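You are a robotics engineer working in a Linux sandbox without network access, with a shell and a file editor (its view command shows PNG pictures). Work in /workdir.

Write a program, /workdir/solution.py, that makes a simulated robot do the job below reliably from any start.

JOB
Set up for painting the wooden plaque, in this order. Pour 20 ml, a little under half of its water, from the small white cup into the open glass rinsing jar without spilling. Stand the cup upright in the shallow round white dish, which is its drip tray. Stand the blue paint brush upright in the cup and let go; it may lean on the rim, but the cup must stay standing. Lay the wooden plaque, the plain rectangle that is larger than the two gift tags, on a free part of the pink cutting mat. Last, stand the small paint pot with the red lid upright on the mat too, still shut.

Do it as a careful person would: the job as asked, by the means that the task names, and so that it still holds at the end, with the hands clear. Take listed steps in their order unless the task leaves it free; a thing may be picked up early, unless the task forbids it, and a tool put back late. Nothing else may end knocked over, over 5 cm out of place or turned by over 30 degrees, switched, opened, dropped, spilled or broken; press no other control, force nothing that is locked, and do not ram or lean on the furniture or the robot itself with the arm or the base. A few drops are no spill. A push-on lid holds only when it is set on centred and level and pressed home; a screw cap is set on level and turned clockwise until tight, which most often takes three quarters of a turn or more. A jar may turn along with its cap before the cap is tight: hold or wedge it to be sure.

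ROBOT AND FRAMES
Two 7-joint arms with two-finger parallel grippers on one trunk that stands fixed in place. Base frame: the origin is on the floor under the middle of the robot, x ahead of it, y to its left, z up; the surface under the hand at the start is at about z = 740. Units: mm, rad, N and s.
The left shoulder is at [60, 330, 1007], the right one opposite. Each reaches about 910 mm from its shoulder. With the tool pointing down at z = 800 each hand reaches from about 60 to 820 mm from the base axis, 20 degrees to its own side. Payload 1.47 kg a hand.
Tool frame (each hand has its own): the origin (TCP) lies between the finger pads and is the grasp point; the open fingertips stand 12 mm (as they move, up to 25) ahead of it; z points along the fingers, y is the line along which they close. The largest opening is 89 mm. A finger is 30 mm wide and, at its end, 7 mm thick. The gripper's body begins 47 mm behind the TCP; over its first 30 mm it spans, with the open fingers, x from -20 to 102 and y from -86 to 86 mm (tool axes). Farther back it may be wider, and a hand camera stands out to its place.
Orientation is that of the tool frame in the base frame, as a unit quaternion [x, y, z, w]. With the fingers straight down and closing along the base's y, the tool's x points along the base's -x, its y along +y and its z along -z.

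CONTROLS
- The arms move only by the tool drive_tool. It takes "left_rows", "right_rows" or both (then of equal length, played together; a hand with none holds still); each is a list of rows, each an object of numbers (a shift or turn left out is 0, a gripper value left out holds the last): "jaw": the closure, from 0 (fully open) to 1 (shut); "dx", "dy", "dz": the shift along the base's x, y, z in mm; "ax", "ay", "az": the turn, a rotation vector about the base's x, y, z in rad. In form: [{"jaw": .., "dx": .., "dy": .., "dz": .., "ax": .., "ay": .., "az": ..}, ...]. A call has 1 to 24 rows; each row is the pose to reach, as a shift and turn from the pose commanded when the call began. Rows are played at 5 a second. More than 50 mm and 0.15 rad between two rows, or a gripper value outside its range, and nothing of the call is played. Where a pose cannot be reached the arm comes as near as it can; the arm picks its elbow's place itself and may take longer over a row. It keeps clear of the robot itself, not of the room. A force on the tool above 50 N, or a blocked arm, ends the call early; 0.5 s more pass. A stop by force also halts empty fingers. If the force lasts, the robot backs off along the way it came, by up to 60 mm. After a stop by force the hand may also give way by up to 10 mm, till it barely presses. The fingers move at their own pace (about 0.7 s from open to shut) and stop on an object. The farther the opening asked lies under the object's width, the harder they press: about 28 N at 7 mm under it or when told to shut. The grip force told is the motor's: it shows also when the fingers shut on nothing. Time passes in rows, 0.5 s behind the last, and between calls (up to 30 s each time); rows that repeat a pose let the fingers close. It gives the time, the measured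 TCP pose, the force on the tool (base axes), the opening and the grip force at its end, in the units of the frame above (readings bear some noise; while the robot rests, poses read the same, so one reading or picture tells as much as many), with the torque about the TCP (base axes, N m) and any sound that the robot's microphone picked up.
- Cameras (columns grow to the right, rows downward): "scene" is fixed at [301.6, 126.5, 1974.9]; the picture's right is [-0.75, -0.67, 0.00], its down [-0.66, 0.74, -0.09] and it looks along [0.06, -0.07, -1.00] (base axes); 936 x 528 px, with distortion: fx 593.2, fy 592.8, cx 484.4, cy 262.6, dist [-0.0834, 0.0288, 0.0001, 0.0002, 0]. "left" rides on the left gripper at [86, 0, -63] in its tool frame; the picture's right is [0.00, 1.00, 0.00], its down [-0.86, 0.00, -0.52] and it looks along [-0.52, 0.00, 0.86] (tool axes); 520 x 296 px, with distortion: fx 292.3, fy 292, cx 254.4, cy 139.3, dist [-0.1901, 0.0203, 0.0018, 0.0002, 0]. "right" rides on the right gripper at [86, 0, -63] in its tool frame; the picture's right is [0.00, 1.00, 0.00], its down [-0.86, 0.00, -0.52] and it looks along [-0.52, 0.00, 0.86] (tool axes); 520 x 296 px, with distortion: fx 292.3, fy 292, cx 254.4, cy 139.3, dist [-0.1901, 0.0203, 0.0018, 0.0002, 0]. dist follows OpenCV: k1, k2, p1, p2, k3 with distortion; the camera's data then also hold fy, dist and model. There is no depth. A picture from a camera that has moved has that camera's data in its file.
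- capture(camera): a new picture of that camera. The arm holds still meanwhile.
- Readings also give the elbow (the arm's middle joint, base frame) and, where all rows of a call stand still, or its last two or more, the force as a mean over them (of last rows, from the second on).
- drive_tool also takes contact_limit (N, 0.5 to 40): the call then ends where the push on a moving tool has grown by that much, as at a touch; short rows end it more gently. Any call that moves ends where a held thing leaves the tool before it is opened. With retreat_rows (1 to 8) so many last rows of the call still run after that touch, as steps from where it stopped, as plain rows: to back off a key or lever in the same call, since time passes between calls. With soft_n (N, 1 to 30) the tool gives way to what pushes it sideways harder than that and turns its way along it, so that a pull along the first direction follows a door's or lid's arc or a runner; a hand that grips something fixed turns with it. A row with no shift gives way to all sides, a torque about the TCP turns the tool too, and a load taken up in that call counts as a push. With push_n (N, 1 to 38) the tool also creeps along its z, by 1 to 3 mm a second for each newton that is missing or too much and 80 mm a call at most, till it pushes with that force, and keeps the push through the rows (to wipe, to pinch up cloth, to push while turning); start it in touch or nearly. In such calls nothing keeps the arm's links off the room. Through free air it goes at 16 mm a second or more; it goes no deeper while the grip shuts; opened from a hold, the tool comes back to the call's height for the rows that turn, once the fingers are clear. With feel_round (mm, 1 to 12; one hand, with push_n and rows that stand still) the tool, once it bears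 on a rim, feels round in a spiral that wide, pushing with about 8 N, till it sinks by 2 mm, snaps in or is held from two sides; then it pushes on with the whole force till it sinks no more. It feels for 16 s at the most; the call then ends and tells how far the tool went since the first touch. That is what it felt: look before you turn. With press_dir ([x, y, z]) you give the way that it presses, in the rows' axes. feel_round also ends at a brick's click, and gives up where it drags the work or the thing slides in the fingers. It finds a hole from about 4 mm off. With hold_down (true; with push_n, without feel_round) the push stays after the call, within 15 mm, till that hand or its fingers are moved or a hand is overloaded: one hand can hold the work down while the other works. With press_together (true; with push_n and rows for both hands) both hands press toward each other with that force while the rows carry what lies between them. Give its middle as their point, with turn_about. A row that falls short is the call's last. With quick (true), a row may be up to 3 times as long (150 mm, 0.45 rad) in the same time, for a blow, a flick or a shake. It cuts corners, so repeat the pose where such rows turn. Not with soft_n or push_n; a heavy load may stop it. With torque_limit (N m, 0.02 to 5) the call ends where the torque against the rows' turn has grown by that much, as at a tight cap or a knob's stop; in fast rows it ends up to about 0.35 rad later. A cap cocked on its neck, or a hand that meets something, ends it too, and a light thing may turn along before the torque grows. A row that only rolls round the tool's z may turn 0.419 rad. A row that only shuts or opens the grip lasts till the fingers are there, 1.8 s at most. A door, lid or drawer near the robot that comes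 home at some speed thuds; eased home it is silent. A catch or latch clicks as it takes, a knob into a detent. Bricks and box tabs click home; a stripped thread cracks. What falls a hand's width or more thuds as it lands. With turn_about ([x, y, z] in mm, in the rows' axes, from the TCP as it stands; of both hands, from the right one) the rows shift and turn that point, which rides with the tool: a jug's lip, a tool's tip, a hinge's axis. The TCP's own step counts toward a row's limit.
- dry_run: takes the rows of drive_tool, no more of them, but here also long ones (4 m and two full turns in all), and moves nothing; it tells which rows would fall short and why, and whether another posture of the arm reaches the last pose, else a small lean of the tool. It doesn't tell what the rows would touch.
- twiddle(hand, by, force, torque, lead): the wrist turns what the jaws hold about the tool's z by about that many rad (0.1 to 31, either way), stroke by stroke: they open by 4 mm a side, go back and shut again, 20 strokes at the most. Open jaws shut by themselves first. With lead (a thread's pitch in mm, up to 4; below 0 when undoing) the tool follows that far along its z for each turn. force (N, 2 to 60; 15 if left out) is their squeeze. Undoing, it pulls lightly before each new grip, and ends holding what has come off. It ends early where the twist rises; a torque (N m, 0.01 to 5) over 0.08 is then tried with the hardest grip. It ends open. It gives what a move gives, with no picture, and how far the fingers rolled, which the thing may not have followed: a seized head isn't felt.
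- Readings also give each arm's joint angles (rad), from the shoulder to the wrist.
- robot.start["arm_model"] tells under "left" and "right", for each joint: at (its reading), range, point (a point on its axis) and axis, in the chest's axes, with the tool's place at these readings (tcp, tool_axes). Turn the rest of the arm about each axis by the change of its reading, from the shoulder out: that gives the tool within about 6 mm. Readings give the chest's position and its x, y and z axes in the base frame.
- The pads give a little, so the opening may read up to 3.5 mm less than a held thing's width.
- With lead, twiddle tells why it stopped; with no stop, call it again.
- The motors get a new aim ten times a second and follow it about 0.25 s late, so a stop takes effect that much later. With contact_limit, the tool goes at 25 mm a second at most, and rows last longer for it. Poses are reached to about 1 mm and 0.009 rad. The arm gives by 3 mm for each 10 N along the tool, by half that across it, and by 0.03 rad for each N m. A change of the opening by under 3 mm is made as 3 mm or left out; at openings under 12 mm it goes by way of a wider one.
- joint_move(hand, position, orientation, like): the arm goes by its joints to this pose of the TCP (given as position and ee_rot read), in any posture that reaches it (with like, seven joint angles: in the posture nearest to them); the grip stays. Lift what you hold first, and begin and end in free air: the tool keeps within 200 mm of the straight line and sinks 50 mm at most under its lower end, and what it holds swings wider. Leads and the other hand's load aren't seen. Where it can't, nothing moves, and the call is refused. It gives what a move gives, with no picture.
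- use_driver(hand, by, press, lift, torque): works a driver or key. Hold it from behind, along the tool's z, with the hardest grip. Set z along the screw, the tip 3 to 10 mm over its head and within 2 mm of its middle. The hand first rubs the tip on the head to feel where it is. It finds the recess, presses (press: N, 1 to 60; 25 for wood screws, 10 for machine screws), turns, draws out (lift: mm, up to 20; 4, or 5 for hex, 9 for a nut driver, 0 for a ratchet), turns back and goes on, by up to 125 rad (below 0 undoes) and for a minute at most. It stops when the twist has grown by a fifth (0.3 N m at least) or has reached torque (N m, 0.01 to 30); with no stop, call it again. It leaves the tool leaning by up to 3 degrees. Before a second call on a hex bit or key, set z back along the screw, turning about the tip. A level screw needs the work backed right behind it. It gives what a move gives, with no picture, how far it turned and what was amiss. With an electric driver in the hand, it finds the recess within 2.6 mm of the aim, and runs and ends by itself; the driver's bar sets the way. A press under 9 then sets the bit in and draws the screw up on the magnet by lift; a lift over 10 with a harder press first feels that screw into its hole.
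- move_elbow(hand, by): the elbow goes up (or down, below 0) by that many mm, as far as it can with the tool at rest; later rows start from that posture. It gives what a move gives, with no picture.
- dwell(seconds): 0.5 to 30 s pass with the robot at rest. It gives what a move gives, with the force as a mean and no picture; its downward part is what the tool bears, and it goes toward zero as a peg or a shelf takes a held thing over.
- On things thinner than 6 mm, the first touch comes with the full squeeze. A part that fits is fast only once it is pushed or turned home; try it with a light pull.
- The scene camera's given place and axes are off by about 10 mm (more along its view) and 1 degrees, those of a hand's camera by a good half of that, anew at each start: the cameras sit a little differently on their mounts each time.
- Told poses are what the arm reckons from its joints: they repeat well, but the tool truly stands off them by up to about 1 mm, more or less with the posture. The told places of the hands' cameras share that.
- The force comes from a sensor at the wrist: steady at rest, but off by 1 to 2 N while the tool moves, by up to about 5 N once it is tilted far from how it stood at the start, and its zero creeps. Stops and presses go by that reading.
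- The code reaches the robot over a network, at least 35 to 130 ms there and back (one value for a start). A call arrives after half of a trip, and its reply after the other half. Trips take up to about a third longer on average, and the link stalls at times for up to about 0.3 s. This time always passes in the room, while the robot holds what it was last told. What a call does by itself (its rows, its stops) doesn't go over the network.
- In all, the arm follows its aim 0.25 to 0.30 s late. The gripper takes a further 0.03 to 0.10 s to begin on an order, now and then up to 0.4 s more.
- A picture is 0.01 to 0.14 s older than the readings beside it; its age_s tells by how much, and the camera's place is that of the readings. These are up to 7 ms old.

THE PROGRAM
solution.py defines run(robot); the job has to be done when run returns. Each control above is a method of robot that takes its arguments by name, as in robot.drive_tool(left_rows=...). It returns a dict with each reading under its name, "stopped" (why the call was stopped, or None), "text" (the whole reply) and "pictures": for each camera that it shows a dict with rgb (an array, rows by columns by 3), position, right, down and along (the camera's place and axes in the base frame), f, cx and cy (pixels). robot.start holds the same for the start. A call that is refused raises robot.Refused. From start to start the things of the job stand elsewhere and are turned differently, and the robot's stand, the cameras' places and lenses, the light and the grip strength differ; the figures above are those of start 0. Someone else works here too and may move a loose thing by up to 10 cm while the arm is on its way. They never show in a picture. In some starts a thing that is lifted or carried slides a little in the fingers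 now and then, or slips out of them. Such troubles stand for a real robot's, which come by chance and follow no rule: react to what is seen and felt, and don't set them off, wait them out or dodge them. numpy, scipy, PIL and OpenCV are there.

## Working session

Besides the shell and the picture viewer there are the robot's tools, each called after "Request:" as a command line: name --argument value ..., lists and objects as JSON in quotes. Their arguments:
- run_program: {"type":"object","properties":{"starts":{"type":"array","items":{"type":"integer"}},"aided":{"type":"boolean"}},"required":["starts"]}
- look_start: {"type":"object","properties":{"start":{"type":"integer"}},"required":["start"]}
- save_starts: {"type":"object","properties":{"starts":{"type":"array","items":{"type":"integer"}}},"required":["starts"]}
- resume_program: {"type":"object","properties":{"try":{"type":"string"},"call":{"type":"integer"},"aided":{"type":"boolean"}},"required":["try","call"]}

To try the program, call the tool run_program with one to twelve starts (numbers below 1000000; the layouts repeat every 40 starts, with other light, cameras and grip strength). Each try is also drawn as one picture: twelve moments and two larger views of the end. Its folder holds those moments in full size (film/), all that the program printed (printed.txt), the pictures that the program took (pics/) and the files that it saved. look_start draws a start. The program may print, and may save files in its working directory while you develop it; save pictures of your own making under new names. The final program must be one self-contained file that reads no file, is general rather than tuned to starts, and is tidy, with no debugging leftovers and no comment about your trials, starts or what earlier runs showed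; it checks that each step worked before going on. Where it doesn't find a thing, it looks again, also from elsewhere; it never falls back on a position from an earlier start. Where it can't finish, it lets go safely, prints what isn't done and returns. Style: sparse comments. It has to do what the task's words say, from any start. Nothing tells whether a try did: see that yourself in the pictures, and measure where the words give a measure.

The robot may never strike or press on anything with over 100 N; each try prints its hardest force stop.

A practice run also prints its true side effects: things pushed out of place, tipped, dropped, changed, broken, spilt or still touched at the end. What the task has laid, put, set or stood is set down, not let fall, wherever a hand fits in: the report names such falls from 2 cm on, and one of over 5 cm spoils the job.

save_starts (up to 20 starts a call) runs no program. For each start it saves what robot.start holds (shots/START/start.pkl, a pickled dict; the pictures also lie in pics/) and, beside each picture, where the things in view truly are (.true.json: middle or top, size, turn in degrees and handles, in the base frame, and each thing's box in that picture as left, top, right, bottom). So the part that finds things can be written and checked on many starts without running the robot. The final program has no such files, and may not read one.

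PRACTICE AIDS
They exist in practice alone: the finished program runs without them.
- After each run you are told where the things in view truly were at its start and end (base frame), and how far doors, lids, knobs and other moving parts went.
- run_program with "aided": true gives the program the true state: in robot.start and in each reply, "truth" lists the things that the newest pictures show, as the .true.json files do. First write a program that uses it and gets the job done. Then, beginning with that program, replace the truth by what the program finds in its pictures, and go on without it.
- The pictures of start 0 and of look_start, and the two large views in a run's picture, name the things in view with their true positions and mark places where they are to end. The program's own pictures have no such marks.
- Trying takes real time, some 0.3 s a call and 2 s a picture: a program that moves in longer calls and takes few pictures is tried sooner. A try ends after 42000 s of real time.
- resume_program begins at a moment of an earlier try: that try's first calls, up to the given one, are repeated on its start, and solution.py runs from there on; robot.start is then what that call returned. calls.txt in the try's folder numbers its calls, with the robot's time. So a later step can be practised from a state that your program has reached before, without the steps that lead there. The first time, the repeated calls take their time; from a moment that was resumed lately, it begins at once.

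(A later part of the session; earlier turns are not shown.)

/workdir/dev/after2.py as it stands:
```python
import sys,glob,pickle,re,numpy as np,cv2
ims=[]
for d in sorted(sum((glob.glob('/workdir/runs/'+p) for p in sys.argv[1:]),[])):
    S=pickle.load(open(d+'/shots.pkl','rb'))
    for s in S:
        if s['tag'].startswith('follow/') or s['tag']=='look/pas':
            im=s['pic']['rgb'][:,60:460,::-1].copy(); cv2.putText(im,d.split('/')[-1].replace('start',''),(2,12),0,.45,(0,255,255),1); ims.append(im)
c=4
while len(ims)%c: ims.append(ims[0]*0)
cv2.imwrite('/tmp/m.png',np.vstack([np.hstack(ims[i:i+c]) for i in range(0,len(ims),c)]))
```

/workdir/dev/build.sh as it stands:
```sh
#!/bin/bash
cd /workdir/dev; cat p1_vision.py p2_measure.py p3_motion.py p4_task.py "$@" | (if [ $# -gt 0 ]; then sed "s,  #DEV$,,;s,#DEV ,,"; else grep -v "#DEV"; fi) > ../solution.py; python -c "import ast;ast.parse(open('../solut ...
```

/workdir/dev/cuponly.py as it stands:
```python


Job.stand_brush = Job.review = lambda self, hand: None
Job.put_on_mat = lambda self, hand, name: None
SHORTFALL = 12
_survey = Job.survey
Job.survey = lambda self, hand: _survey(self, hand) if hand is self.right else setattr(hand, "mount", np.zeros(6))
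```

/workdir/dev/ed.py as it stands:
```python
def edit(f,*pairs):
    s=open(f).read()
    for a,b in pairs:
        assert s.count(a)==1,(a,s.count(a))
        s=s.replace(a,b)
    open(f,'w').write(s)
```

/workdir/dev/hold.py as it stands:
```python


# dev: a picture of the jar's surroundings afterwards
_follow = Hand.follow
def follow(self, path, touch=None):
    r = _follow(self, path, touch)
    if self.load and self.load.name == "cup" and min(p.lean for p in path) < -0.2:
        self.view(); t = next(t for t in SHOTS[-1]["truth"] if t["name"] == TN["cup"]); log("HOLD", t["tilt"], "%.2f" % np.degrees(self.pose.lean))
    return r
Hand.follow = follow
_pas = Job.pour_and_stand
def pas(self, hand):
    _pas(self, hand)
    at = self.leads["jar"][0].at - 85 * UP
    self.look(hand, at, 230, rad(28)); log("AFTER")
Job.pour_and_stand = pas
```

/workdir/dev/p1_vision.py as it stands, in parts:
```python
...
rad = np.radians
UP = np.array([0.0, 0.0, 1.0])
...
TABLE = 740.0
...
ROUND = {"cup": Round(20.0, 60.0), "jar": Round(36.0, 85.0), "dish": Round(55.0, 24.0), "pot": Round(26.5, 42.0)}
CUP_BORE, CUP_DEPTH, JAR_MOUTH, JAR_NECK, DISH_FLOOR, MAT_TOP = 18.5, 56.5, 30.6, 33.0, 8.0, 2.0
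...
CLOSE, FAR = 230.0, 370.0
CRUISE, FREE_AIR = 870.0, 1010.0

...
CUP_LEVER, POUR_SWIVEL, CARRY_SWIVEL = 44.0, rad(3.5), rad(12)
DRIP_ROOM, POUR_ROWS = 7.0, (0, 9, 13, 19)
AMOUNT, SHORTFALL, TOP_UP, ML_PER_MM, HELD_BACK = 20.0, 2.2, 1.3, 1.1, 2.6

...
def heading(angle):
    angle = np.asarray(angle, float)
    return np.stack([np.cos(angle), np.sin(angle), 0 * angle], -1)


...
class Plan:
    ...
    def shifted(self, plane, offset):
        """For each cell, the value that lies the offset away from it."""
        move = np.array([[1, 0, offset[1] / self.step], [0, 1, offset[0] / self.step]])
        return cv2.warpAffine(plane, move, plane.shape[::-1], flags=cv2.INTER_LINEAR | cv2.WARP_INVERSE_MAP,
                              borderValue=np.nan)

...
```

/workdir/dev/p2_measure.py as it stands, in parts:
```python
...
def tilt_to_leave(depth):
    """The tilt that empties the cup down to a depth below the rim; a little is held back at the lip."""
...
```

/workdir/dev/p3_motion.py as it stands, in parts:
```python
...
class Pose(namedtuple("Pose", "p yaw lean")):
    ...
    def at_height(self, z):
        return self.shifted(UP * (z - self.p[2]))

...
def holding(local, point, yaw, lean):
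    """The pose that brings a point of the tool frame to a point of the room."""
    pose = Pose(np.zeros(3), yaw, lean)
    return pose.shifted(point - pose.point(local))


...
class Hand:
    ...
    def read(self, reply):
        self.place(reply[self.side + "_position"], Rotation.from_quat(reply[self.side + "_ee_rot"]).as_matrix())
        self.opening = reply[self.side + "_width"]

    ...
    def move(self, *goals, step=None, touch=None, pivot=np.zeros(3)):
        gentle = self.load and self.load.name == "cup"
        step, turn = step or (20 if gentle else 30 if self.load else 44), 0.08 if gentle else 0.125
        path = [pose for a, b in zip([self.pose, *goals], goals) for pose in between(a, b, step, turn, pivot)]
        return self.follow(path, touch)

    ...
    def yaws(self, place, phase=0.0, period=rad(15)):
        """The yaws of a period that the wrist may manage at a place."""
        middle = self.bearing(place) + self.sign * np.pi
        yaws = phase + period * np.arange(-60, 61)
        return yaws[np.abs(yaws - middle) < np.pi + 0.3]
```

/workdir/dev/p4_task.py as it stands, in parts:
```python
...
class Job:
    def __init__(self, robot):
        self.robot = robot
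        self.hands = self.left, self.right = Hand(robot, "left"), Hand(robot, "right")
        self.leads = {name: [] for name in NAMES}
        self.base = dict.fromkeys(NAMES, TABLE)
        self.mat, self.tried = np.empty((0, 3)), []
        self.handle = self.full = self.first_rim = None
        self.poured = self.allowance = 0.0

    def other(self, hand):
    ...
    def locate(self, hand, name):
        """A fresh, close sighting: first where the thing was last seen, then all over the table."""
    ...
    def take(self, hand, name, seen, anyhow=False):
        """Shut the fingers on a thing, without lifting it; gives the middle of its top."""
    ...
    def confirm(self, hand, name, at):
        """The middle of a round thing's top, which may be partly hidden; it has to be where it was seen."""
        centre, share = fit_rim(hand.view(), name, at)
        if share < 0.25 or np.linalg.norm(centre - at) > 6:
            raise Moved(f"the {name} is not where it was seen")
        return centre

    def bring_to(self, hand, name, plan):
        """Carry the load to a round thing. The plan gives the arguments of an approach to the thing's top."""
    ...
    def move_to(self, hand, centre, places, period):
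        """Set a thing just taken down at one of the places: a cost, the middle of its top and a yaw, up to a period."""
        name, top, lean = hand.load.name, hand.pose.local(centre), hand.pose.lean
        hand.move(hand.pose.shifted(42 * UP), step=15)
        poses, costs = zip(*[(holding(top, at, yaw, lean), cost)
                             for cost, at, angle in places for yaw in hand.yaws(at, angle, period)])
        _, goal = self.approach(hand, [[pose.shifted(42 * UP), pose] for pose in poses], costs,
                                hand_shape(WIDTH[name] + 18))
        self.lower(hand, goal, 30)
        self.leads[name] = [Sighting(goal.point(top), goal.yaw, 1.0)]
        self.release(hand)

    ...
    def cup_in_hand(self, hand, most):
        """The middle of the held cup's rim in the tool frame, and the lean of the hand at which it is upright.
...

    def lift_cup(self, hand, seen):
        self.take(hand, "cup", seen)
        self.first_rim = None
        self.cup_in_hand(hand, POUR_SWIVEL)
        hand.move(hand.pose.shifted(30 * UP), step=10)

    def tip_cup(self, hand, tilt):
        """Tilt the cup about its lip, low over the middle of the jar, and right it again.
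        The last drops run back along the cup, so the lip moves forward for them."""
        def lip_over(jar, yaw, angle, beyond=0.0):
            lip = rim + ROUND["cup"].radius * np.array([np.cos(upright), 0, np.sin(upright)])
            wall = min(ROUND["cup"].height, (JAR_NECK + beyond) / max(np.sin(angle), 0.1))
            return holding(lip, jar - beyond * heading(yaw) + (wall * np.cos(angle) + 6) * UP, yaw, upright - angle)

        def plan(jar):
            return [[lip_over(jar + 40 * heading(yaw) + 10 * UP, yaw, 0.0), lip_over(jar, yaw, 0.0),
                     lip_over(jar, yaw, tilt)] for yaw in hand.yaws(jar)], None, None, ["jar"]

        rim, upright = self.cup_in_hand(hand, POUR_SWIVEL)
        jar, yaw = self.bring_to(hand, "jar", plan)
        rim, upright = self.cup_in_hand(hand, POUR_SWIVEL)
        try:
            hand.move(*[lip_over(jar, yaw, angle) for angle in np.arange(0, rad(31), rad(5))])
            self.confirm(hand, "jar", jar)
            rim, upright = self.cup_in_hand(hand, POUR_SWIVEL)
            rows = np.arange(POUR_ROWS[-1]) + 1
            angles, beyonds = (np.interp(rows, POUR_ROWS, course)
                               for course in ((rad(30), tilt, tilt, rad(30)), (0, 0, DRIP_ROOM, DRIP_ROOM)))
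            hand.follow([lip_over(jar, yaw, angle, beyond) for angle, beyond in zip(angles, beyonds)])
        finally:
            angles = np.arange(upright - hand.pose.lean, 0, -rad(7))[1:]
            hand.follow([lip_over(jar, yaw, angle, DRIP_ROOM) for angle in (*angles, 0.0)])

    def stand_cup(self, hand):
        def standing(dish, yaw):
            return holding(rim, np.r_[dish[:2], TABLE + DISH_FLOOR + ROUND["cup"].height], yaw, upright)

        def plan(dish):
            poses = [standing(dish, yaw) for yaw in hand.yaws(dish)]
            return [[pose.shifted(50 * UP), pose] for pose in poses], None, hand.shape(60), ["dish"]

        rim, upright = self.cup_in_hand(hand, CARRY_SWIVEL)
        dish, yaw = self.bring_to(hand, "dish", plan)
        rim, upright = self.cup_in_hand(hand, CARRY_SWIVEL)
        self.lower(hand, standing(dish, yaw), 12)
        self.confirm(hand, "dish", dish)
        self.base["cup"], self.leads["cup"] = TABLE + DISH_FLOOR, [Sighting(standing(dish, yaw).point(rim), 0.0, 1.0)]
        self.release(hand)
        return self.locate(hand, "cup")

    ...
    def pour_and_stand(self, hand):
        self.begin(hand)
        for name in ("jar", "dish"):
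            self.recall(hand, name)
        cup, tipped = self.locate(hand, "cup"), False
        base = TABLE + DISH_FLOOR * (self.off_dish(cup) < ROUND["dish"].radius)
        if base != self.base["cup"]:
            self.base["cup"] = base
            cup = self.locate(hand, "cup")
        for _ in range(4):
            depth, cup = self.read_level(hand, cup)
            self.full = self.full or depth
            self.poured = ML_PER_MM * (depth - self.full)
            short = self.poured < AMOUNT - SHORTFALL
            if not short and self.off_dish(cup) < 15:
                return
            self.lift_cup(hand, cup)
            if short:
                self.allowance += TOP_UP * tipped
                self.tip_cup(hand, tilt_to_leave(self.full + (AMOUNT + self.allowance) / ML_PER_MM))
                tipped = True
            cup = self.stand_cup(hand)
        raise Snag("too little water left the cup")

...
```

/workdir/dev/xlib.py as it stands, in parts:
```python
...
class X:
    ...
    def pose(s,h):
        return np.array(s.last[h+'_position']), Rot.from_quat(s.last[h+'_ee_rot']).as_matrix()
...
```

Request:
run_program --starts '[55,2,16,42,18]' --aided true

```text
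start 55: the program ran to its end; ended at 107 s after 84 calls; force stops 0; side effects: none; picture: runs/029_start55/film.png
truly, at the start (base frame, mm): cup of clean water middle [198.0, -16.0, 770.0], turned 96.0 degrees; rinsing jar middle [226.0, -213.0, 782.0], turned -140.0 degrees; bead dish middle [386.0, -203.0, 752.0], turned 33.0 degrees; paint brush middle [267.0, 90.0, 745.0], turned -151.0 degrees; water cup top [198.0, -16.0, 744.0], turned 96.0 degrees; wooden plaque middle [386.0, 378.0, 743.0], turned -176.0 degrees; pink cutting mat top [650.0, 350.0, 742.0], turned -90.0 degrees; paint pot middle [410.0, 50.0, 760.0], turned -90.0 degrees; glue stick cap middle [655.0, -15.0, 816.0], turned -90.0 degrees; paint pot lid middle [410.0, 50.0, 776.0], turned -90.0 degrees; paper folding stick middle [535.0, -25.0, 743.0], turned -4.0 degrees; wooden gift tag middle [515.0, -150.0, 741.0], turned -96.0 degrees; glue stick middle [655.0, -15.0, 778.0], turned -90.0 degrees; eraser middle [650.0, -90.0, 745.0], turned -22.0 degrees; wooden gift tag middle [510.0, -245.0, 741.0], turned -85.0 degrees; paper strip middle [550.0, 86.0, 740.0], its own corners [[452.0, 122.0, 740.0], [645.0, 40.0, 740.0], [649.0, 49.0, 740.0], [456.0, 131.0, 740.0]], 100% lying open
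truly, at the end (base frame, mm): cup of clean water middle [385.0, -203.0, 778.0], turned 91.0 degrees; rinsing jar middle [226.0, -213.0, 782.0], turned -139.0 degrees; bead dish middle [386.0, -203.0, 752.0], turned 33.0 degrees; paint brush middle [267.0, 90.0, 745.0], turned -151.0 degrees; water cup top [385.0, -203.0, 752.0], turned 91.0 degrees; wooden plaque middle [386.0, 378.0, 743.0], turned -176.0 degrees; pink cutting mat top [650.0, 350.0, 742.0], turned -90.0 degrees; paint pot middle [410.0, 50.0, 760.0], turned -90.0 degrees
Done; about 17.3 ml poured.

start 2: the program ran to its end; ended at 106 s after 84 calls; force stops 0; side effects: none; picture: runs/029_start2/film.png
truly, at the start (base frame, mm): cup of clean water middle [372.0, -347.0, 770.0], turned 160.0 degrees; rinsing jar middle [247.0, -26.0, 782.0], turned -59.0 degrees; bead dish middle [332.0, -225.0, 752.0], turned 136.0 degrees; paint brush middle [218.0, 167.0, 745.0], turned 84.0 degrees; water cup top [372.0, -347.0, 744.0], turned 160.0 degrees; wooden plaque middle [320.0, 115.0, 743.0], turned -120.0 degrees; pink cutting mat top [650.0, 350.0, 742.0], turned -90.0 degrees; paint pot middle [410.0, 50.0, 760.0], turned -90.0 degrees; paint pot lid middle [410.0, 50.0, 776.0], turned -90.0 degrees; wooden gift tag middle [510.0, -245.0, 741.0], turned -85.0 degrees; wooden gift tag middle [515.0, -150.0, 741.0], turned -96.0 degrees; paper strip middle [550.0, 86.0, 740.0], its own corners [[452.0, 122.0, 740.0], [645.0, 40.0, 740.0], [649.0, 49.0, 740.0], [456.0, 131.0, 740.0]], 100% lying open; green-backed scouring sponge middle [630.0, -375.0, 756.0]; paper folding stick middle [535.0, -25.0, 743.0], turned -4.0 degrees; glue stick cap middle [655.0,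 -15.0, 816.0], turned -90.0 degrees
truly, at the end (base frame, mm): cup of clean water middle [332.0, -225.0, 778.0], turned 172.0 degrees; rinsing jar middle [247.0, -26.0, 782.0], turned -59.0 degrees; bead dish middle [332.0, -225.0, 752.0], turned 136.0 degrees; paint brush middle [218.0, 167.0, 745.0], turned 84.0 degrees; water cup top [332.0, -225.0, 752.0], turned 172.0 degrees; wooden plaque middle [320.0, 115.0, 743.0], turned -120.0 degrees; pink cutting mat top [650.0, 350.0, 742.0], turned -90.0 degrees; paint pot middle [410.0, 50.0, 760.0], turned -90.0 degrees
Done; about 16.1 ml poured.

start 16: the program ran to its end; ended at 103 s after 84 calls; force stops 0; side effects: none; picture: runs/029_start16/film.png
truly, at the start (base frame, mm): cup of clean water middle [394.0, -418.0, 770.0], turned 82.0 degrees; rinsing jar middle [314.0, -122.0, 782.0], turned -20.0 degrees; bead dish middle [470.0, -200.0, 752.0], turned -90.0 degrees; paint brush middle [322.0, 219.0, 745.0], turned -9.0 degrees; water cup top [394.0, -418.0, 744.0], turned 82.0 degrees; wooden plaque middle [471.0, 238.0, 743.0], turned -108.0 degrees; pink cutting mat top [700.0, 300.0, 742.0], turned -90.0 degrees; paint pot middle [460.0, 0.0, 760.0], turned -90.0 degrees; paint pot lid middle [460.0, 0.0, 776.0], turned -90.0 degrees; wooden gift tag middle [565.0, -200.0, 741.0], turned -96.0 degrees; paper folding stick middle [585.0, -75.0, 743.0], turned -4.0 degrees
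truly, at the end (base frame, mm): cup of clean water middle [471.0, -201.0, 778.0], turned 82.0 degrees; rinsing jar middle [314.0, -122.0, 782.0], turned -20.0 degrees; bead dish middle [470.0, -200.0, 752.0], turned -90.0 degrees; paint brush middle [322.0, 219.0, 745.0], turned -9.0 degrees; water cup top [471.0, -201.0, 752.0], turned 82.0 degrees; wooden plaque middle [471.0, 238.0, 743.0], turned -108.0 degrees; pink cutting mat top [700.0, 300.0, 742.0], turned -90.0 degrees; paint pot middle [460.0, 0.0, 760.0], turned -90.0 degrees
Done; about 16.1 ml poured.

start 42: the program ran to its end; ended at 135 s after 115 calls; force stops 0; side effects: something was spilt; picture: runs/029_start42/film.png
truly, at the start (base frame, mm): cup of clean water middle [372.0, -347.0, 770.0], turned 160.0 degrees; rinsing jar middle [247.0, -26.0, 782.0], turned -59.0 degrees; bead dish middle [332.0, -225.0, 752.0], turned 136.0 degrees; paint brush middle [218.0, 167.0, 745.0], turned 84.0 degrees; water cup top [372.0, -347.0, 744.0], turned 160.0 degrees; wooden plaque middle [320.0, 115.0, 743.0], turned -120.0 degrees; pink cutting mat top [650.0, 350.0, 742.0], turned -90.0 degrees; paint pot middle [410.0, 50.0, 760.0], turned -90.0 degrees; paint pot lid middle [410.0, 50.0, 776.0], turned -90.0 degrees; wooden gift tag middle [515.0, -150.0, 741.0], turned -96.0 degrees; wooden gift tag middle [510.0, -245.0, 741.0], turned -85.0 degrees; paper strip middle [550.0, 86.0, 740.0], its own corners [[452.0, 122.0, 740.0], [645.0, 40.0, 740.0], [649.0, 49.0, 740.0], [456.0, 131.0, 740.0]], 100% lying open; glue stick cap middle [655.0, -15.0, 816.0], turned -90.0 degrees
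truly, at the end (base frame, mm): cup of clean water middle [332.0, -226.0, 778.0], turned -172.0 degrees; rinsing jar middle [247.0, -26.0, 782.0], turned -59.0 degrees; bead dish middle [332.0, -225.0, 752.0], turned 136.0 degrees; paint brush middle [218.0, 167.0, 745.0], turned 84.0 degrees; water cup top [332.0, -226.0, 752.0], turned -172.0 degrees; wooden plaque middle [320.0, 115.0, 743.0], turned -120.0 degrees; pink cutting mat top [650.0, 350.0, 742.0], turned -90.0 degrees; paint pot middle [410.0, 50.0, 760.0], turned -90.0 degrees
Setback: the cup slipped out of the fingers
Done; about 16.1 ml poured.

start 18: the program ran to its end; ended at 101 s after 84 calls; force stops 0; side effects: none; picture: runs/029_start18/film.png
truly, at the start (base frame, mm): cup of clean water middle [215.0, -49.0, 770.0], turned -7.0 degrees; rinsing jar middle [239.0, -236.0, 782.0], turned -32.0 degrees; bead dish middle [420.0, -200.0, 752.0], turned -90.0 degrees; paint brush middle [284.0, 51.0, 745.0], turned 157.0 degrees; water cup top [215.0, -49.0, 744.0], turned -7.0 degrees; wooden plaque middle [234.0, 245.0, 743.0], turned 157.0 degrees; pink cutting mat top [650.0, 300.0, 742.0], turned -90.0 degrees; paint pot middle [410.0, 0.0, 760.0], turned -90.0 degrees; paint pot lid middle [410.0, 0.0, 776.0], turned -90.0 degrees; wooden gift tag middle [515.0, -200.0, 741.0], turned -96.0 degrees; wooden gift tag middle [510.0, -295.0, 741.0], turned -85.0 degrees; paper folding stick middle [535.0, -75.0, 743.0], turned -4.0 degrees; glue stick cap middle [655.0, -65.0, 816.0], turned -90.0 degrees
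truly, at the end (base frame, mm): cup of clean water middle [420.0, -201.0, 778.0], turned -8.0 degrees; rinsing jar middle [239.0, -236.0, 782.0], turned -32.0 degrees; bead dish middle [420.0, -200.0, 752.0], turned -90.0 degrees; paint brush middle [284.0, 51.0, 745.0], turned 157.0 degrees; water cup top [420.0, -201.0, 752.0], turned -8.0 degrees; wooden plaque middle [234.0, 245.0, 743.0], turned 157.0 degrees; pink cutting mat top [650.0, 300.0, 742.0], turned -90.0 degrees; paint pot middle [410.0, 0.0, 760.0], turned -90.0 degrees; perforated card middle [545.0, 735.0, 742.0], its own corners [[467.0, 832.0, 740.0], [474.0, 633.0, 740.0], [623.0, 638.0, 740.0], [616.0, 837.0, 740.0]], 100% lying open
Done; about 15.7 ml poured.
```

```bash
cd /workdir/dev; python after2.py '029*'; for d in ../runs/029*; do echo $d $(grep -h "HOLD\|tilt_to\|< read_level" $d/log.txt | cut -c8-70 | sed 's/S(.*//'); done
```

```text
../runs/029_start16 < read_level = [16.18 tilt_to_leave = 1.13 HOLD 30 10.00 < read_level = [30.78
../runs/029_start18 < read_level = [16.17 tilt_to_leave = 1.13 HOLD 30 10.02 < read_level = [30.47
../runs/029_start2 < read_level = [16.28 tilt_to_leave = 1.13 HOLD 30 10.35 < read_level = [30.95
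../runs/029_start42 < read_level = [15.87 tilt_to_leave = 1.12 < read_level = [17.51 tilt_to_leave = 1.12 HOLD 31 9.55 < read_level = [30.53
../runs/029_start55 < read_level = [16.12 tilt_to_leave = 1.13 HOLD 31 9.39 < read_level = [31.86
```

View /tmp/m.png

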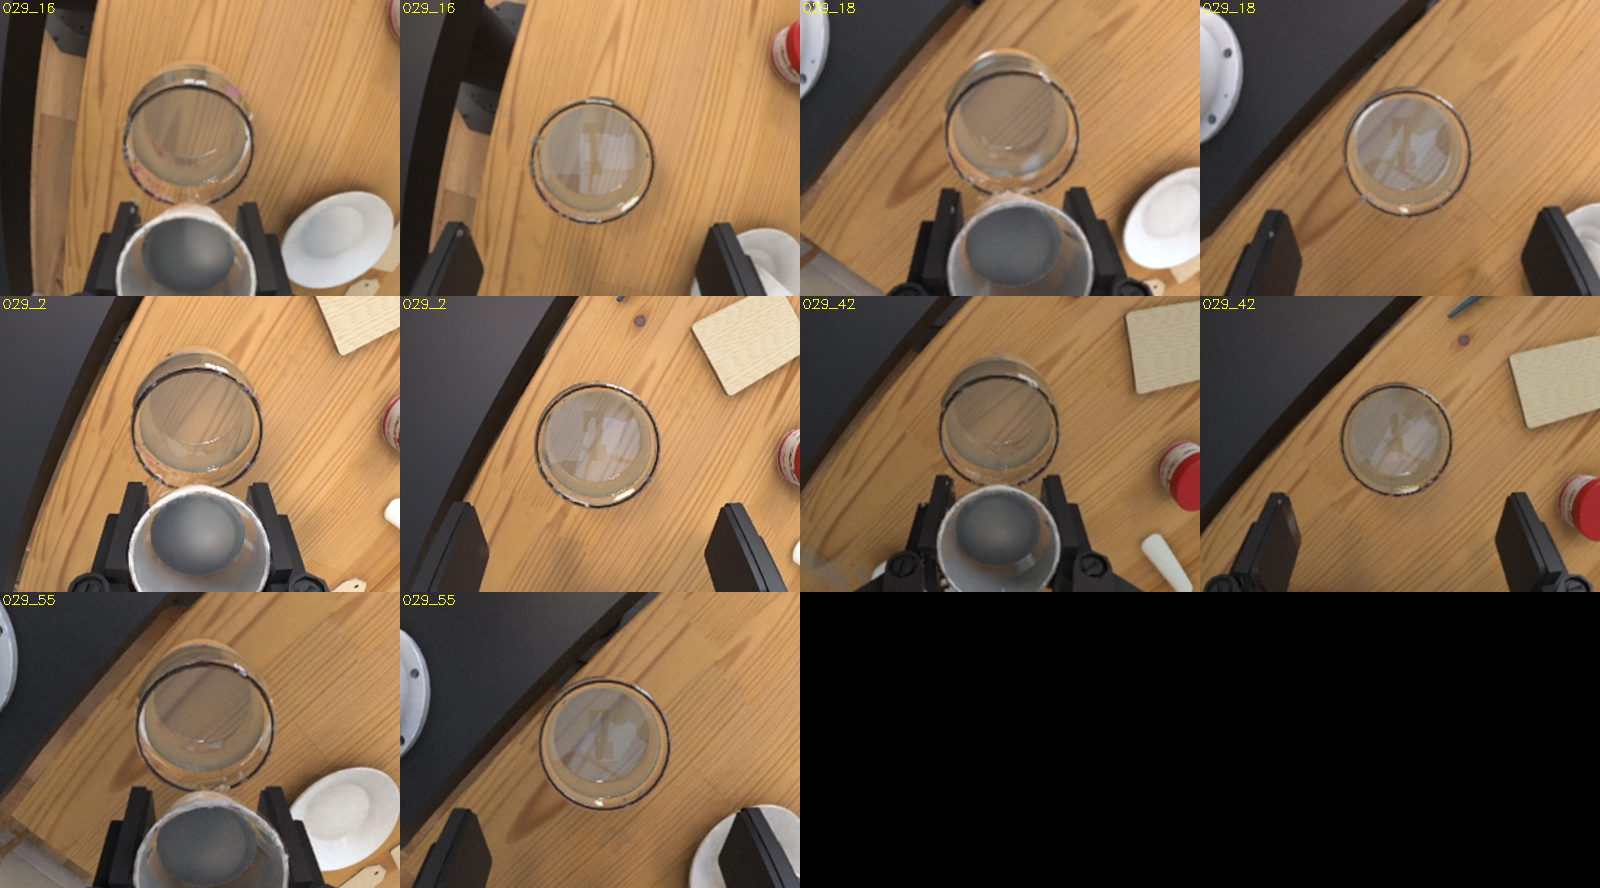

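```bash
cd /workdir/runs/029_start42; grep -n "" log.txt | grep -v "note(\|dry no" | sed -n '/< take/,/> pour_and_stand/p' | cut -c1-190 | head -40; cd ..; echo; grep -l "cup slipped" */log.txt | while read f; do echo $f; grep -B3 -m1 "cup slipped" $f | cut -c1-150; grep -A40 -m1 "cup slipped" $f | grep -m1 "cup of clean"| cut -c1-150; grep "< read_level" $f | cut -c1-40 | tr '\n' ' '; echo; done
```

```text
60:  60.1  < take = [ 373.2 -344.6  800. ]
61:  60.1   pic 12 right
62:  60.1   fit_held_rim = [[ 374.8 -343.5  800.6] 0.78]
63:  60.1  cup_in_hand( R 0.06) = [[ 17.8   1.9 -14.4] 0.70]
64:  61.7  drive R 4  [ 374.4 -348.8  808.7] w 39.1 l40.09 j [ 0.1  0.1 -0.6  2.5  0.7  1.2 -2.7] 
65:  61.7  tilt_to_leave = 1.12
66:  61.7  > tip_cup( R 1.12)
67:  61.7    pic 13 right cup of clean water@[ 373. -347.  801.] tilt0 yaw160.0 rel[-3.4 -0.9  7.2]
68:  61.7    fit_held_rim = [[ 374.7 -344.1  831.5] 0.77]
69:  61.7   cup_in_hand( R 0.06) = [[ 17.8   1.9 -14.4] 0.70]
70:  63.8    drive R 19  [ 358.  -303.3  877.8] w 28.8 l39.91 j [ 0.2 -0.2 -0.5  2.5  0.5  1.2 -2.5] F [0.7, 0.2, 0.5] stopped in row 7 (right hand): the held thing left the tool; the comman
71:  63.8   !! approach Slipped('the cup slipped out of the fingers')
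72:  63.8  !! tip_cup( R 1.12) Slipped('the cup slipped out of the fingers')
73:  63.8 !! pour_and_stand( R) Slipped('the cup slipped out of the fingers')
74:  63.8 > recover( L)
75:  64.9  dwell R 0  [ 358.  -303.2  877.8] w 31.7 l39.75 j [ 0.2 -0.2 -0.5  2.5  0.5  1.2 -2.5] 7s
76:  64.9 > recover( R)
77:  66.0  dwell R 0  [ 358.  -303.2  877.8] w 31.7 l39.75 j [ 0.2 -0.2 -0.5  2.5  0.5  1.2 -2.5] 
78:  67.2  drive R 1  [ 358.  -303.2  877.8] w 88.8 l39.75 j [ 0.2 -0.2 -0.5  2.5  0.5  1.2 -2.5] 
79:  68.7   drive R 4  [ 357.9 -303.7 1015.3] w 88.8 l39.67 j [ 0.2 -0.4 -0.4  2.3  0.4  1.5 -2.2] 
80:  68.7  approach = [<[ 358 -303 1015] y-73 l40>]
81:  70.6  joint R 0  [ 289.4 -579.9 1057.2] w 88.8 l0.20 j [-0.8 -0.5 -0.   2.2 -0.   1.4 -2. ] 
82:  70.6 > pour_and_stand( R)
116:  89.3  < take = [ 345.5 -338.7  800. ]
117:  89.3   pic 20 right
118:  89.3   fit_held_rim = [[ 346.9 -337.7  800.5] 0.75]
119:  89.3  cup_in_hand( R 0.06) = [[ 17.1   1.9 -13.9] 0.70]
120:  90.8  drive R 4  [ 346.6 -342.7  809.5] w 39.6 l40.25 j [ 0.2  0.1 -0.6  2.6  0.6  1.1 -2.7] 
121:  90.8  tilt_to_leave = 1.12
122:  90.8  > tip_cup( R 1.12)
123:  90.8    pic 21 right cup of clean water@[ 346. -341.  800.] tilt0 yaw163.0 rel[-4.8 -0.1  8.4]
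124:  90.8    fit_held_rim = [[ 347.4 -337.8  830.9] 0.76]
125:  90.8   cup_in_hand( R 0.06) = [[ 17.1   2.  -13.9] 0.70]
126:  95.3    drive R 18  [291.5 -72.4 879.2] w 39.1 l39.74 j [ 0.6 -0.1 -0.2  2.5  0.7  1.1 -2.3] 8s
127:  95.3   approach = [<[292 -72 879] y-45 l40> <[264 -44 869] y-45 l40> <[268 -48 859] y-45 l-24>]
128:  95.3    pic 22 right cup of clean water@[291. -72. 870.] tilt1 yaw-170.0 rel[-5.4 -0.1  7.5]
129:  95.3   confirm( R jar [248.4 -25.4 825. ]) = [247.1 -24.  825. ]
130:  95.3    pic 23 right
131:  95.3    fit_held_rim = [[290.7 -68.1 899.9] 0.76]
132:  95.3   cup_in_hand( R 0.06) = [[ 16.7   2.1 -14.1] 0.69]

020_start15/log.txt
  93.8    fit_held_rim = [[196.7 -16.4 832.7] 0.68 0.62]
  93.8   cup_in_hand( R) = [ 18.7   0.2 -15.8]
  98.3    drive R 17  [ 270.7 -260.7  876.5] w 31.2 j [ 0.2 -0.3 -0.3  2.7  0.4  1.3 -2.6] F [0.1, -0.3, -0.3] stopped in row 17 (right hand): the hel
  98.3   !! approach Slipped('the cup slipped out of the fingers')
 110.5   pic 19 right cup of clean water@[ 291. -253.  770.] tilt0 yaw91.0
  82.2  < read_level = [15.96 S([197.8 -  114.8  < read_level = [17.57 S([ 290.8   160.3  < read_level = [35.88 S([ 383.7  
027_start1/log.txt
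  63.6    fit_held_rim = [[ 394.9 -381.8  831.2] 0.75]
  63.6   cup_in_hand( R 0.06) = [[ 17.7   1.9 -14.4] 0.70]
  65.3    drive R 20  [ 387.9 -366.9  878.6] w 28.8 l40.13 j [ 0.1  0.  -0.5  2.3  0.5  1.3 -2.6] F [-1.0, -0.2, -0.2] stopped in row 6 (right hand): 
  65.3   !! approach Slipped('the cup slipped out of the fingers')
  76.1   pic 15 right cup of clean water@[ 393. -382.  770.] tilt0 yaw-148.0
  52.1  < read_level = [16.07 S([ 392.9    80.8  < read_level = [16.02 S([ 393.8   145.2  < read_level = [33.80 S([ 457.1  
029_start42/log.txt
  61.7    fit_held_rim = [[ 374.7 -344.1  831.5] 0.77]
  61.7   cup_in_hand( R 0.06) = [[ 17.8   1.9 -14.4] 0.70]
  63.8    drive R 19  [ 358.  -303.3  877.8] w 28.8 l39.91 j [ 0.2 -0.2 -0.5  2.5  0.5  1.2 -2.5] F [0.7, 0.2, 0.5] stopped in row 7 (right hand): the
  63.8   !! approach Slipped('the cup slipped out of the fingers')
  74.7   pic 14 right cup of clean water@[ 344. -341.  770.] tilt0 yaw164.0
  50.0  < read_level = [15.87 S([ 373.7    79.1  < read_level = [17.51 S([ 345.4   124.9  < read_level = [30.53 S([ 332.2  
```

```bash
cd /workdir/dev; python - <<'E'
from ed import edit
s=open('p4_task.py').read()
a=s.index('    def lift_cup'); b=s.index('    def stand_cup')
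s=s[:a]+'''    def lift_cup(self, hand, seen):
        self.take(hand, "cup", seen)
        self.first_rim = None
        self.cup_in_hand(hand, POUR_SWIVEL)
        hand.move(hand.pose.shifted(CARRY * UP), step=11)

    def tip_cup(self, hand, depth):
        """Tilt the cup about its lip, low over the middle of the jar, and right it again.
        The last drops run back along the cup, so the lip moves forward for them."""
        def lip_over(jar, yaw, angle, beyond=0.0):
            lip = rim + ROUND["cup"].radius * np.array([np.cos(upright), 0, np.sin(upright)])
            wall = min(ROUND["cup"].height, (JAR_NECK + beyond) / max(np.sin(angle), 0.1))
            return holding(lip, jar - beyond * heading(yaw) + (wall * np.cos(angle) + 6) * UP, yaw, upright - angle)

        def plan(jar):
            low = np.r_[jar[:2], TABLE + CARRY - 6]
            return [[lip_over(low + 60 * heading(yaw), yaw, 0.0), lip_over(jar, yaw, 0.0), lip_over(jar, yaw, tilt)]
                    for yaw in hand.yaws(jar)], None, None, ["jar"]

        tilt = tilt_to_leave(depth + (self.aim - self.poured) / ML_PER_MM)
        rim, upright = self.cup_in_hand(hand, POUR_SWIVEL)
        jar, yaw = self.bring_to(hand, "jar", plan)
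        hand.move(hand.pose.at_height(lip_over(jar, yaw, 0.0).p[2] + 8))
        jar = self.confirm(hand, "jar", jar)
        rim, upright = self.cup_in_hand(hand, POUR_SWIVEL)
        try:
            hand.move(*[lip_over(jar, yaw, angle) for angle in np.linspace(0, DRY_TILT, 8)])
            self.confirm(hand, "jar", jar)
            rim, upright = self.cup_in_hand(hand, POUR_SWIVEL)
            angles, beyonds = (np.interp(np.arange(POUR_ROWS[-1]) + 1, POUR_ROWS, course)
                               for course in ((DRY_TILT, tilt, tilt, DRY_TILT), (0, 0, DRIP_ROOM, DRIP_ROOM)))
            self.depth_before, self.aim = depth, self.aim + TOP_UP
            hand.follow([lip_over(jar, yaw, angle, beyond) for angle, beyond in zip(angles, beyonds)])
        finally:
            angles = np.arange(upright - hand.pose.lean, 0, -rad(7))[1:]
            hand.follow([lip_over(jar, yaw, angle, DRIP_ROOM) for angle in (*angles, 0.0)])

'''+s[b:]
open('p4_task.py','w').write(s)
edit('p4_task.py',
('''        self.handle = self.full = self.first_rim = None
        self.poured = self.allowance = 0.0
''','''        self.handle = self.depth_before = self.first_rim = None
        self.poured, self.aim = 0.0, AMOUNT
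'''),
('''cup, tipped = self.locate(hand, "cup"), False''','''cup = self.locate(hand, "cup")'''),
('''            self.full = self.full or depth
            self.poured = ML_PER_MM * (depth - self.full)
''','''            if self.depth_before is not None:
                self.poured += ML_PER_MM * (depth - self.depth_before)
                self.depth_before = None
'''),
('''                self.allowance += TOP_UP * tipped
                self.tip_cup(hand, tilt_to_leave(self.full + (AMOUNT + self.allowance) / ML_PER_MM))
                tipped = True
''','''                self.tip_cup(hand, depth)
'''),
('hand.move(hand.pose.shifted(42 * UP), step=15)','hand.move(hand.pose.shifted(CARRY * UP), step=15)'),
('[[pose.shifted(42 * UP), pose] for pose in poses]','[[pose.shifted(CARRY * UP), pose] for pose in poses]'))
edit('p1_vision.py',
('CRUISE, FREE_AIR = 870.0, 1010.0','CARRY, CRUISE, FREE_AIR = 42.0, 870.0, 1010.0'),
('DRIP_ROOM, POUR_ROWS = 7.0, (0, 9, 13, 19)','DRY_TILT, DRIP_ROOM = rad(30), 7.0\nPOUR_ROWS = (0, 9, 13, 19)  # Tilting begins, holding begins, righting begins, righting ends.'),
('20.0, 2.2, 1.3, 1.1, 2.6','20.0, 1.8, 0.5, 1.1, 6.1'))
E
sed -i 's/^SHORTFALL = 12/SHORTFALL = 1.8/' cuponly.py; ./build.sh cuponly.py hold.py tail.py
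```

```text
(no output)
```

Request:
run_program --starts '[55,42,59,44,1,12]' --aided true

```text
start 55: the program ran to its end; ended at 150 s after 123 calls; force stops 0; side effects: none; picture: runs/030_start55/film.png
truly, at the start (base frame, mm): cup of clean water middle [198.0, -16.0, 770.0], turned 96.0 degrees; rinsing jar middle [226.0, -213.0, 782.0], turned -140.0 degrees; bead dish middle [386.0, -203.0, 752.0], turned 33.0 degrees; paint brush middle [267.0, 90.0, 745.0], turned -151.0 degrees; water cup top [198.0, -16.0, 744.0], turned 96.0 degrees; wooden plaque middle [386.0, 378.0, 743.0], turned -176.0 degrees; pink cutting mat top [650.0, 350.0, 742.0], turned -90.0 degrees; paint pot middle [410.0, 50.0, 760.0], turned -90.0 degrees; glue stick cap middle [655.0, -15.0, 816.0], turned -90.0 degrees; paint pot lid middle [410.0, 50.0, 776.0], turned -90.0 degrees; paper folding stick middle [535.0, -25.0, 743.0], turned -4.0 degrees; wooden gift tag middle [515.0, -150.0, 741.0], turned -96.0 degrees; glue stick middle [655.0, -15.0, 778.0], turned -90.0 degrees; eraser middle [650.0, -90.0, 745.0], turned -22.0 degrees; wooden gift tag middle [510.0, -245.0, 741.0], turned -85.0 degrees; paper strip middle [550.0, 86.0, 740.0], its own corners [[452.0, 122.0, 740.0], [645.0, 40.0, 740.0], [649.0, 49.0, 740.0], [456.0, 131.0, 740.0]], 100% lying open
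truly, at the end (base frame, mm): cup of clean water middle [386.0, -204.0, 778.0], turned 99.0 degrees; rinsing jar middle [226.0, -213.0, 782.0], turned -139.0 degrees; bead dish middle [386.0, -203.0, 752.0], turned 33.0 degrees; paint brush middle [267.0, 90.0, 745.0], turned -151.0 degrees; water cup top [386.0, -204.0, 752.0], turned 99.0 degrees; wooden plaque middle [386.0, 378.0, 743.0], turned -176.0 degrees; pink cutting mat top [650.0, 350.0, 742.0], turned -90.0 degrees; paint pot middle [410.0, 50.0, 760.0], turned -90.0 degrees
Setback: the cup shifted in the fingers
Done; about 20.3 ml poured.

start 42: the program ran to its end; ended at 109 s after 86 calls; force stops 0; side effects: none; picture: runs/030_start42/film.png
truly, at the start (base frame, mm): cup of clean water middle [372.0, -347.0, 770.0], turned 160.0 degrees; rinsing jar middle [247.0, -26.0, 782.0], turned -59.0 degrees; bead dish middle [332.0, -225.0, 752.0], turned 136.0 degrees; paint brush middle [218.0, 167.0, 745.0], turned 84.0 degrees; water cup top [372.0, -347.0, 744.0], turned 160.0 degrees; wooden plaque middle [320.0, 115.0, 743.0], turned -120.0 degrees; pink cutting mat top [650.0, 350.0, 742.0], turned -90.0 degrees; paint pot middle [410.0, 50.0, 760.0], turned -90.0 degrees; paint pot lid middle [410.0, 50.0, 776.0], turned -90.0 degrees; wooden gift tag middle [515.0, -150.0, 741.0], turned -96.0 degrees; wooden gift tag middle [510.0, -245.0, 741.0], turned -85.0 degrees; paper strip middle [550.0, 86.0, 740.0], its own corners [[452.0, 122.0, 740.0], [645.0, 40.0, 740.0], [649.0, 49.0, 740.0], [456.0, 131.0, 740.0]], 100% lying open; glue stick cap middle [655.0, -15.0, 816.0], turned -90.0 degrees
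truly, at the end (base frame, mm): cup of clean water middle [332.0, -226.0, 778.0], turned 174.0 degrees; rinsing jar middle [247.0, -26.0, 782.0], turned -59.0 degrees; bead dish middle [332.0, -225.0, 752.0], turned 136.0 degrees; paint brush middle [218.0, 167.0, 745.0], turned 84.0 degrees; water cup top [332.0, -226.0, 752.0], turned 174.0 degrees; wooden plaque middle [320.0, 115.0, 743.0], turned -120.0 degrees; pink cutting mat top [650.0, 350.0, 742.0], turned -90.0 degrees; paint pot middle [410.0, 50.0, 760.0], turned -90.0 degrees
Done; about 19.2 ml poured.

start 59: the program ran to its end; ended at 99 s after 86 calls; force stops 0; side effects: none; picture: runs/030_start59/film.png
truly, at the start (base frame, mm): cup of clean water middle [282.0, -367.0, 770.0], turned 162.0 degrees; rinsing jar middle [255.0, -191.0, 782.0], turned 73.0 degrees; bead dish middle [404.0, -295.0, 752.0], turned -129.0 degrees; paint brush middle [261.0, 135.0, 745.0], turned -108.0 degrees; water cup top [282.0, -367.0, 744.0], turned 162.0 degrees; wooden plaque middle [352.0, 315.0, 743.0], turned -179.0 degrees; pink cutting mat top [650.0, 300.0, 742.0], turned -90.0 degrees; paint pot middle [410.0, 0.0, 760.0], turned -90.0 degrees; wooden gift tag middle [515.0, -200.0, 741.0], turned -96.0 degrees; wooden gift tag middle [510.0, -295.0, 741.0], turned -85.0 degrees; paint pot lid middle [410.0, 0.0, 776.0], turned -90.0 degrees; paper folding stick middle [535.0, -75.0, 743.0], turned -4.0 degrees; glue stick cap middle [655.0, -65.0, 816.0], turned -90.0 degrees; eraser middle [650.0, -140.0, 745.0], turned -22.0 degrees; glue stick middle [655.0, -65.0, 778.0], turned -90.0 degrees; green-backed scouring sponge middle [630.0, -425.0, 756.0]
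truly, at the end (base frame, mm): cup of clean water middle [403.0, -296.0, 778.0], turned 176.0 degrees; rinsing jar middle [255.0, -191.0, 782.0], turned 73.0 degrees; bead dish middle [404.0, -295.0, 752.0], turned -129.0 degrees; paint brush middle [261.0, 135.0, 745.0], turned -108.0 degrees; water cup top [403.0, -296.0, 752.0], turned 176.0 degrees; wooden plaque middle [352.0, 315.0, 743.0], turned -179.0 degrees; pink cutting mat top [650.0, 300.0, 742.0], turned -90.0 degrees; paint pot middle [410.0, 0.0, 760.0], turned -90.0 degrees; perforated card middle [545.0, 735.0, 742.0], its own corners [[467.0, 832.0, 740.0], [474.0, 632.0, 740.0], [624.0, 638.0, 740.0], [617.0, 837.0, 740.0]], 100% lying open
Done; about 20.0 ml poured.

start 44: the program ran to its end; ended at 110 s after 90 calls; force stops 0; side effects: none; picture: runs/030_start44/film.png
truly, at the start (base frame, mm): cup of clean water middle [275.0, -166.0, 770.0], turned -89.0 degrees; rinsing jar middle [371.0, 79.0, 782.0], turned 19.0 degrees; bead dish middle [398.0, -403.0, 752.0], turned 97.0 degrees; paint brush middle [320.0, -15.0, 745.0], turned 166.0 degrees; water cup top [275.0, -166.0, 744.0], turned -89.0 degrees; wooden plaque middle [416.0, 222.0, 743.0], turned 13.0 degrees; pink cutting mat top [700.0, 300.0, 742.0], turned -90.0 degrees; paint pot middle [460.0, 0.0, 760.0], turned -90.0 degrees; paint pot lid middle [460.0, 0.0, 776.0], turned -90.0 degrees; paper strip middle [600.0, 36.0, 740.0], its own corners [[502.0, 72.0, 740.0], [695.0, -10.0, 740.0], [699.0, -1.0, 740.0], [506.0, 81.0, 740.0]], 100% lying open; wooden gift tag middle [565.0, -200.0, 741.0], turned -96.0 degrees
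truly, at the end (base frame, mm): cup of clean water middle [399.0, -403.0, 778.0], turned -110.0 degrees; rinsing jar middle [371.0, 79.0, 782.0], turned 19.0 degrees; bead dish middle [398.0, -403.0, 752.0], turned 97.0 degrees; paint brush middle [320.0, -15.0, 745.0], turned 166.0 degrees; water cup top [399.0, -403.0, 752.0], turned -110.0 degrees; wooden plaque middle [416.0, 222.0, 743.0], turned 13.0 degrees; pink cutting mat top [700.0, 300.0, 742.0], turned -90.0 degrees; paint pot middle [460.0, 0.0, 760.0], turned -90.0 degrees
Done; about 18.8 ml poured.

start 1: the program ran to its end; ended at 112 s after 89 calls; force stops 0; side effects: none; picture: runs/030_start1/film.png
truly, at the start (base frame, mm): cup of clean water middle [392.0, -383.0, 770.0], turned -157.0 degrees; rinsing jar middle [266.0, -26.0, 782.0], turned 114.0 degrees; bead dish middle [457.0, -273.0, 752.0], turned -91.0 degrees; paint brush middle [396.0, 71.0, 745.0], turned 5.0 degrees; water cup top [392.0, -383.0, 744.0], turned -157.0 degrees; wooden plaque middle [468.0, 259.0, 743.0], turned 154.0 degrees; pink cutting mat top [700.0, 300.0, 742.0], turned -90.0 degrees; paint pot middle [460.0, 0.0, 760.0], turned -90.0 degrees; paint pot lid middle [460.0, 0.0, 776.0], turned -90.0 degrees; wooden gift tag middle [565.0, -200.0, 741.0], turned -96.0 degrees; paper strip middle [600.0, 36.0, 740.0], its own corners [[502.0, 72.0, 740.0], [695.0, -10.0, 740.0], [699.0, -1.0, 740.0], [506.0, 81.0, 740.0]], 100% lying open; wooden gift tag middle [560.0, -295.0, 741.0], turned -85.0 degrees; paper folding stick middle [585.0, -75.0, 743.0], turned -4.0 degrees; glue stick cap middle [705.0, -65.0, 816.0], turned -90.0 degrees; glue stick middle [705.0, -65.0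, 778.0], turned -90.0 degrees; eraser middle [700.0, -140.0, 745.0], turned -22.0 degrees
truly, at the end (base frame, mm): cup of clean water middle [457.0, -274.0, 778.0], turned -139.0 degrees; rinsing jar middle [266.0, -26.0, 782.0], turned 114.0 degrees; bead dish middle [457.0, -273.0, 752.0], turned -91.0 degrees; paint brush middle [396.0, 71.0, 745.0], turned 5.0 degrees; water cup top [457.0, -274.0, 752.0], turned -139.0 degrees; wooden plaque middle [468.0, 259.0, 743.0], turned 154.0 degrees; pink cutting mat top [700.0, 300.0, 742.0], turned -90.0 degrees; paint pot middle [460.0, 0.0, 760.0], turned -90.0 degrees
Done; about 19.4 ml poured.

start 12: the program ran to its end; ended at 119 s after 95 calls; force stops 0; side effects: none; picture: runs/030_start12/film.png
truly, at the start (base frame, mm): cup of clean water middle [375.0, -156.0, 770.0], turned 35.0 degrees; rinsing jar middle [376.0, 101.0, 782.0], turned 26.0 degrees; bead dish middle [397.0, -401.0, 752.0], turned 89.0 degrees; paint brush middle [232.0, -41.0, 745.0], turned 83.0 degrees; water cup top [375.0, -156.0, 744.0], turned 35.0 degrees; wooden plaque middle [385.0, 380.0, 743.0], turned 100.0 degrees; pink cutting mat top [650.0, 300.0, 742.0], turned -90.0 degrees; paint pot middle [410.0, 0.0, 760.0], turned -90.0 degrees; paint pot lid middle [410.0, 0.0, 776.0], turned -90.0 degrees; paper strip middle [550.0, 36.0, 740.0], its own corners [[452.0, 72.0, 740.0], [645.0, -10.0, 740.0], [649.0, -1.0, 740.0], [456.0, 81.0, 740.0]], 100% lying open; wooden gift tag middle [515.0, -200.0, 741.0], turned -96.0 degrees
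truly, at the end (base frame, mm): cup of clean water middle [397.0, -401.0, 778.0], turned -17.0 degrees; rinsing jar middle [376.0, 101.0, 782.0], turned 26.0 degrees; bead dish middle [397.0, -401.0, 752.0], turned 89.0 degrees; paint brush middle [232.0, -41.0, 745.0], turned 83.0 degrees; water cup top [397.0, -401.0, 752.0], turned -17.0 degrees; wooden plaque middle [385.0, 380.0, 743.0], turned 100.0 degrees; pink cutting mat top [650.0, 300.0, 742.0], turned -90.0 degrees; paint pot middle [410.0, 0.0, 760.0], turned -90.0 degrees; perforated card middle [545.0, 735.0, 742.0], its own corners [[467.0, 832.0, 740.0], [474.0, 632.0, 740.0], [624.0, 638.0, 740.0], [617.0, 837.0, 740.0]], 100% lying open
Done; about 21.0 ml poured.
```

```bash
cd /workdir/dev; python after2.py '030*'; for d in ../runs/030*; do echo $d $(grep -h "HOLD\|tilt_to\|< read_level\|confirm( R jar" $d/log.txt | cut -c8-90 | sed 's/S(.*//;s/confirm( R jar.*) =/J/'); done
```

```text
../runs/030_start1 < read_level = [15.98 tilt_to_leave = 1.18 J [267.4 -25.3 825. ] J [267.1 -24.8 825. ] J [266.8 -24.6 825. ] HOLD 29 9.67 < read_level = [33.59
../runs/030_start12 < read_level = [15.86 tilt_to_leave = 1.18 J [377.1 101.6 825. ] J [377.3 101.5 825. ] J [377.5 102.1 825. ] HOLD 32 9.02 < read_level = [34.97
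../runs/030_start42 < read_level = [15.69 tilt_to_leave = 1.18 J [247.5 -23.6 825. ] J [247.4 -24.1 825. ] J [247.4 -23.4 825. ] HOLD 30 10.06 < read_level = [33.18
../runs/030_start44 < read_level = [16.02 tilt_to_leave = 1.18 J [372.1 78.1 825. ] J [371.6 78.2 825. ] J [371.7 79. 825. ] HOLD 30 10.55 < read_level = [33.09
../runs/030_start55 < read_level = [16.25 tilt_to_leave = 1.19 < read_level = [16.22 tilt_to_leave = 1.18 J [ 227.6 -212.2 825. ] J [ 227.2 -212.4 825. ] J [ 226.4 -211.6 825. ] HOLD 30 10.10 < read_level = [34.71
../runs/030_start59 < read_level = [16.20 tilt_to_leave = 1.18 J [ 256. -190.7 825. ] J [ 255.2 -190.6 825. ] J [ 255.3 -189.8 825. ] HOLD 30 10.26 < read_level = [34.35
```

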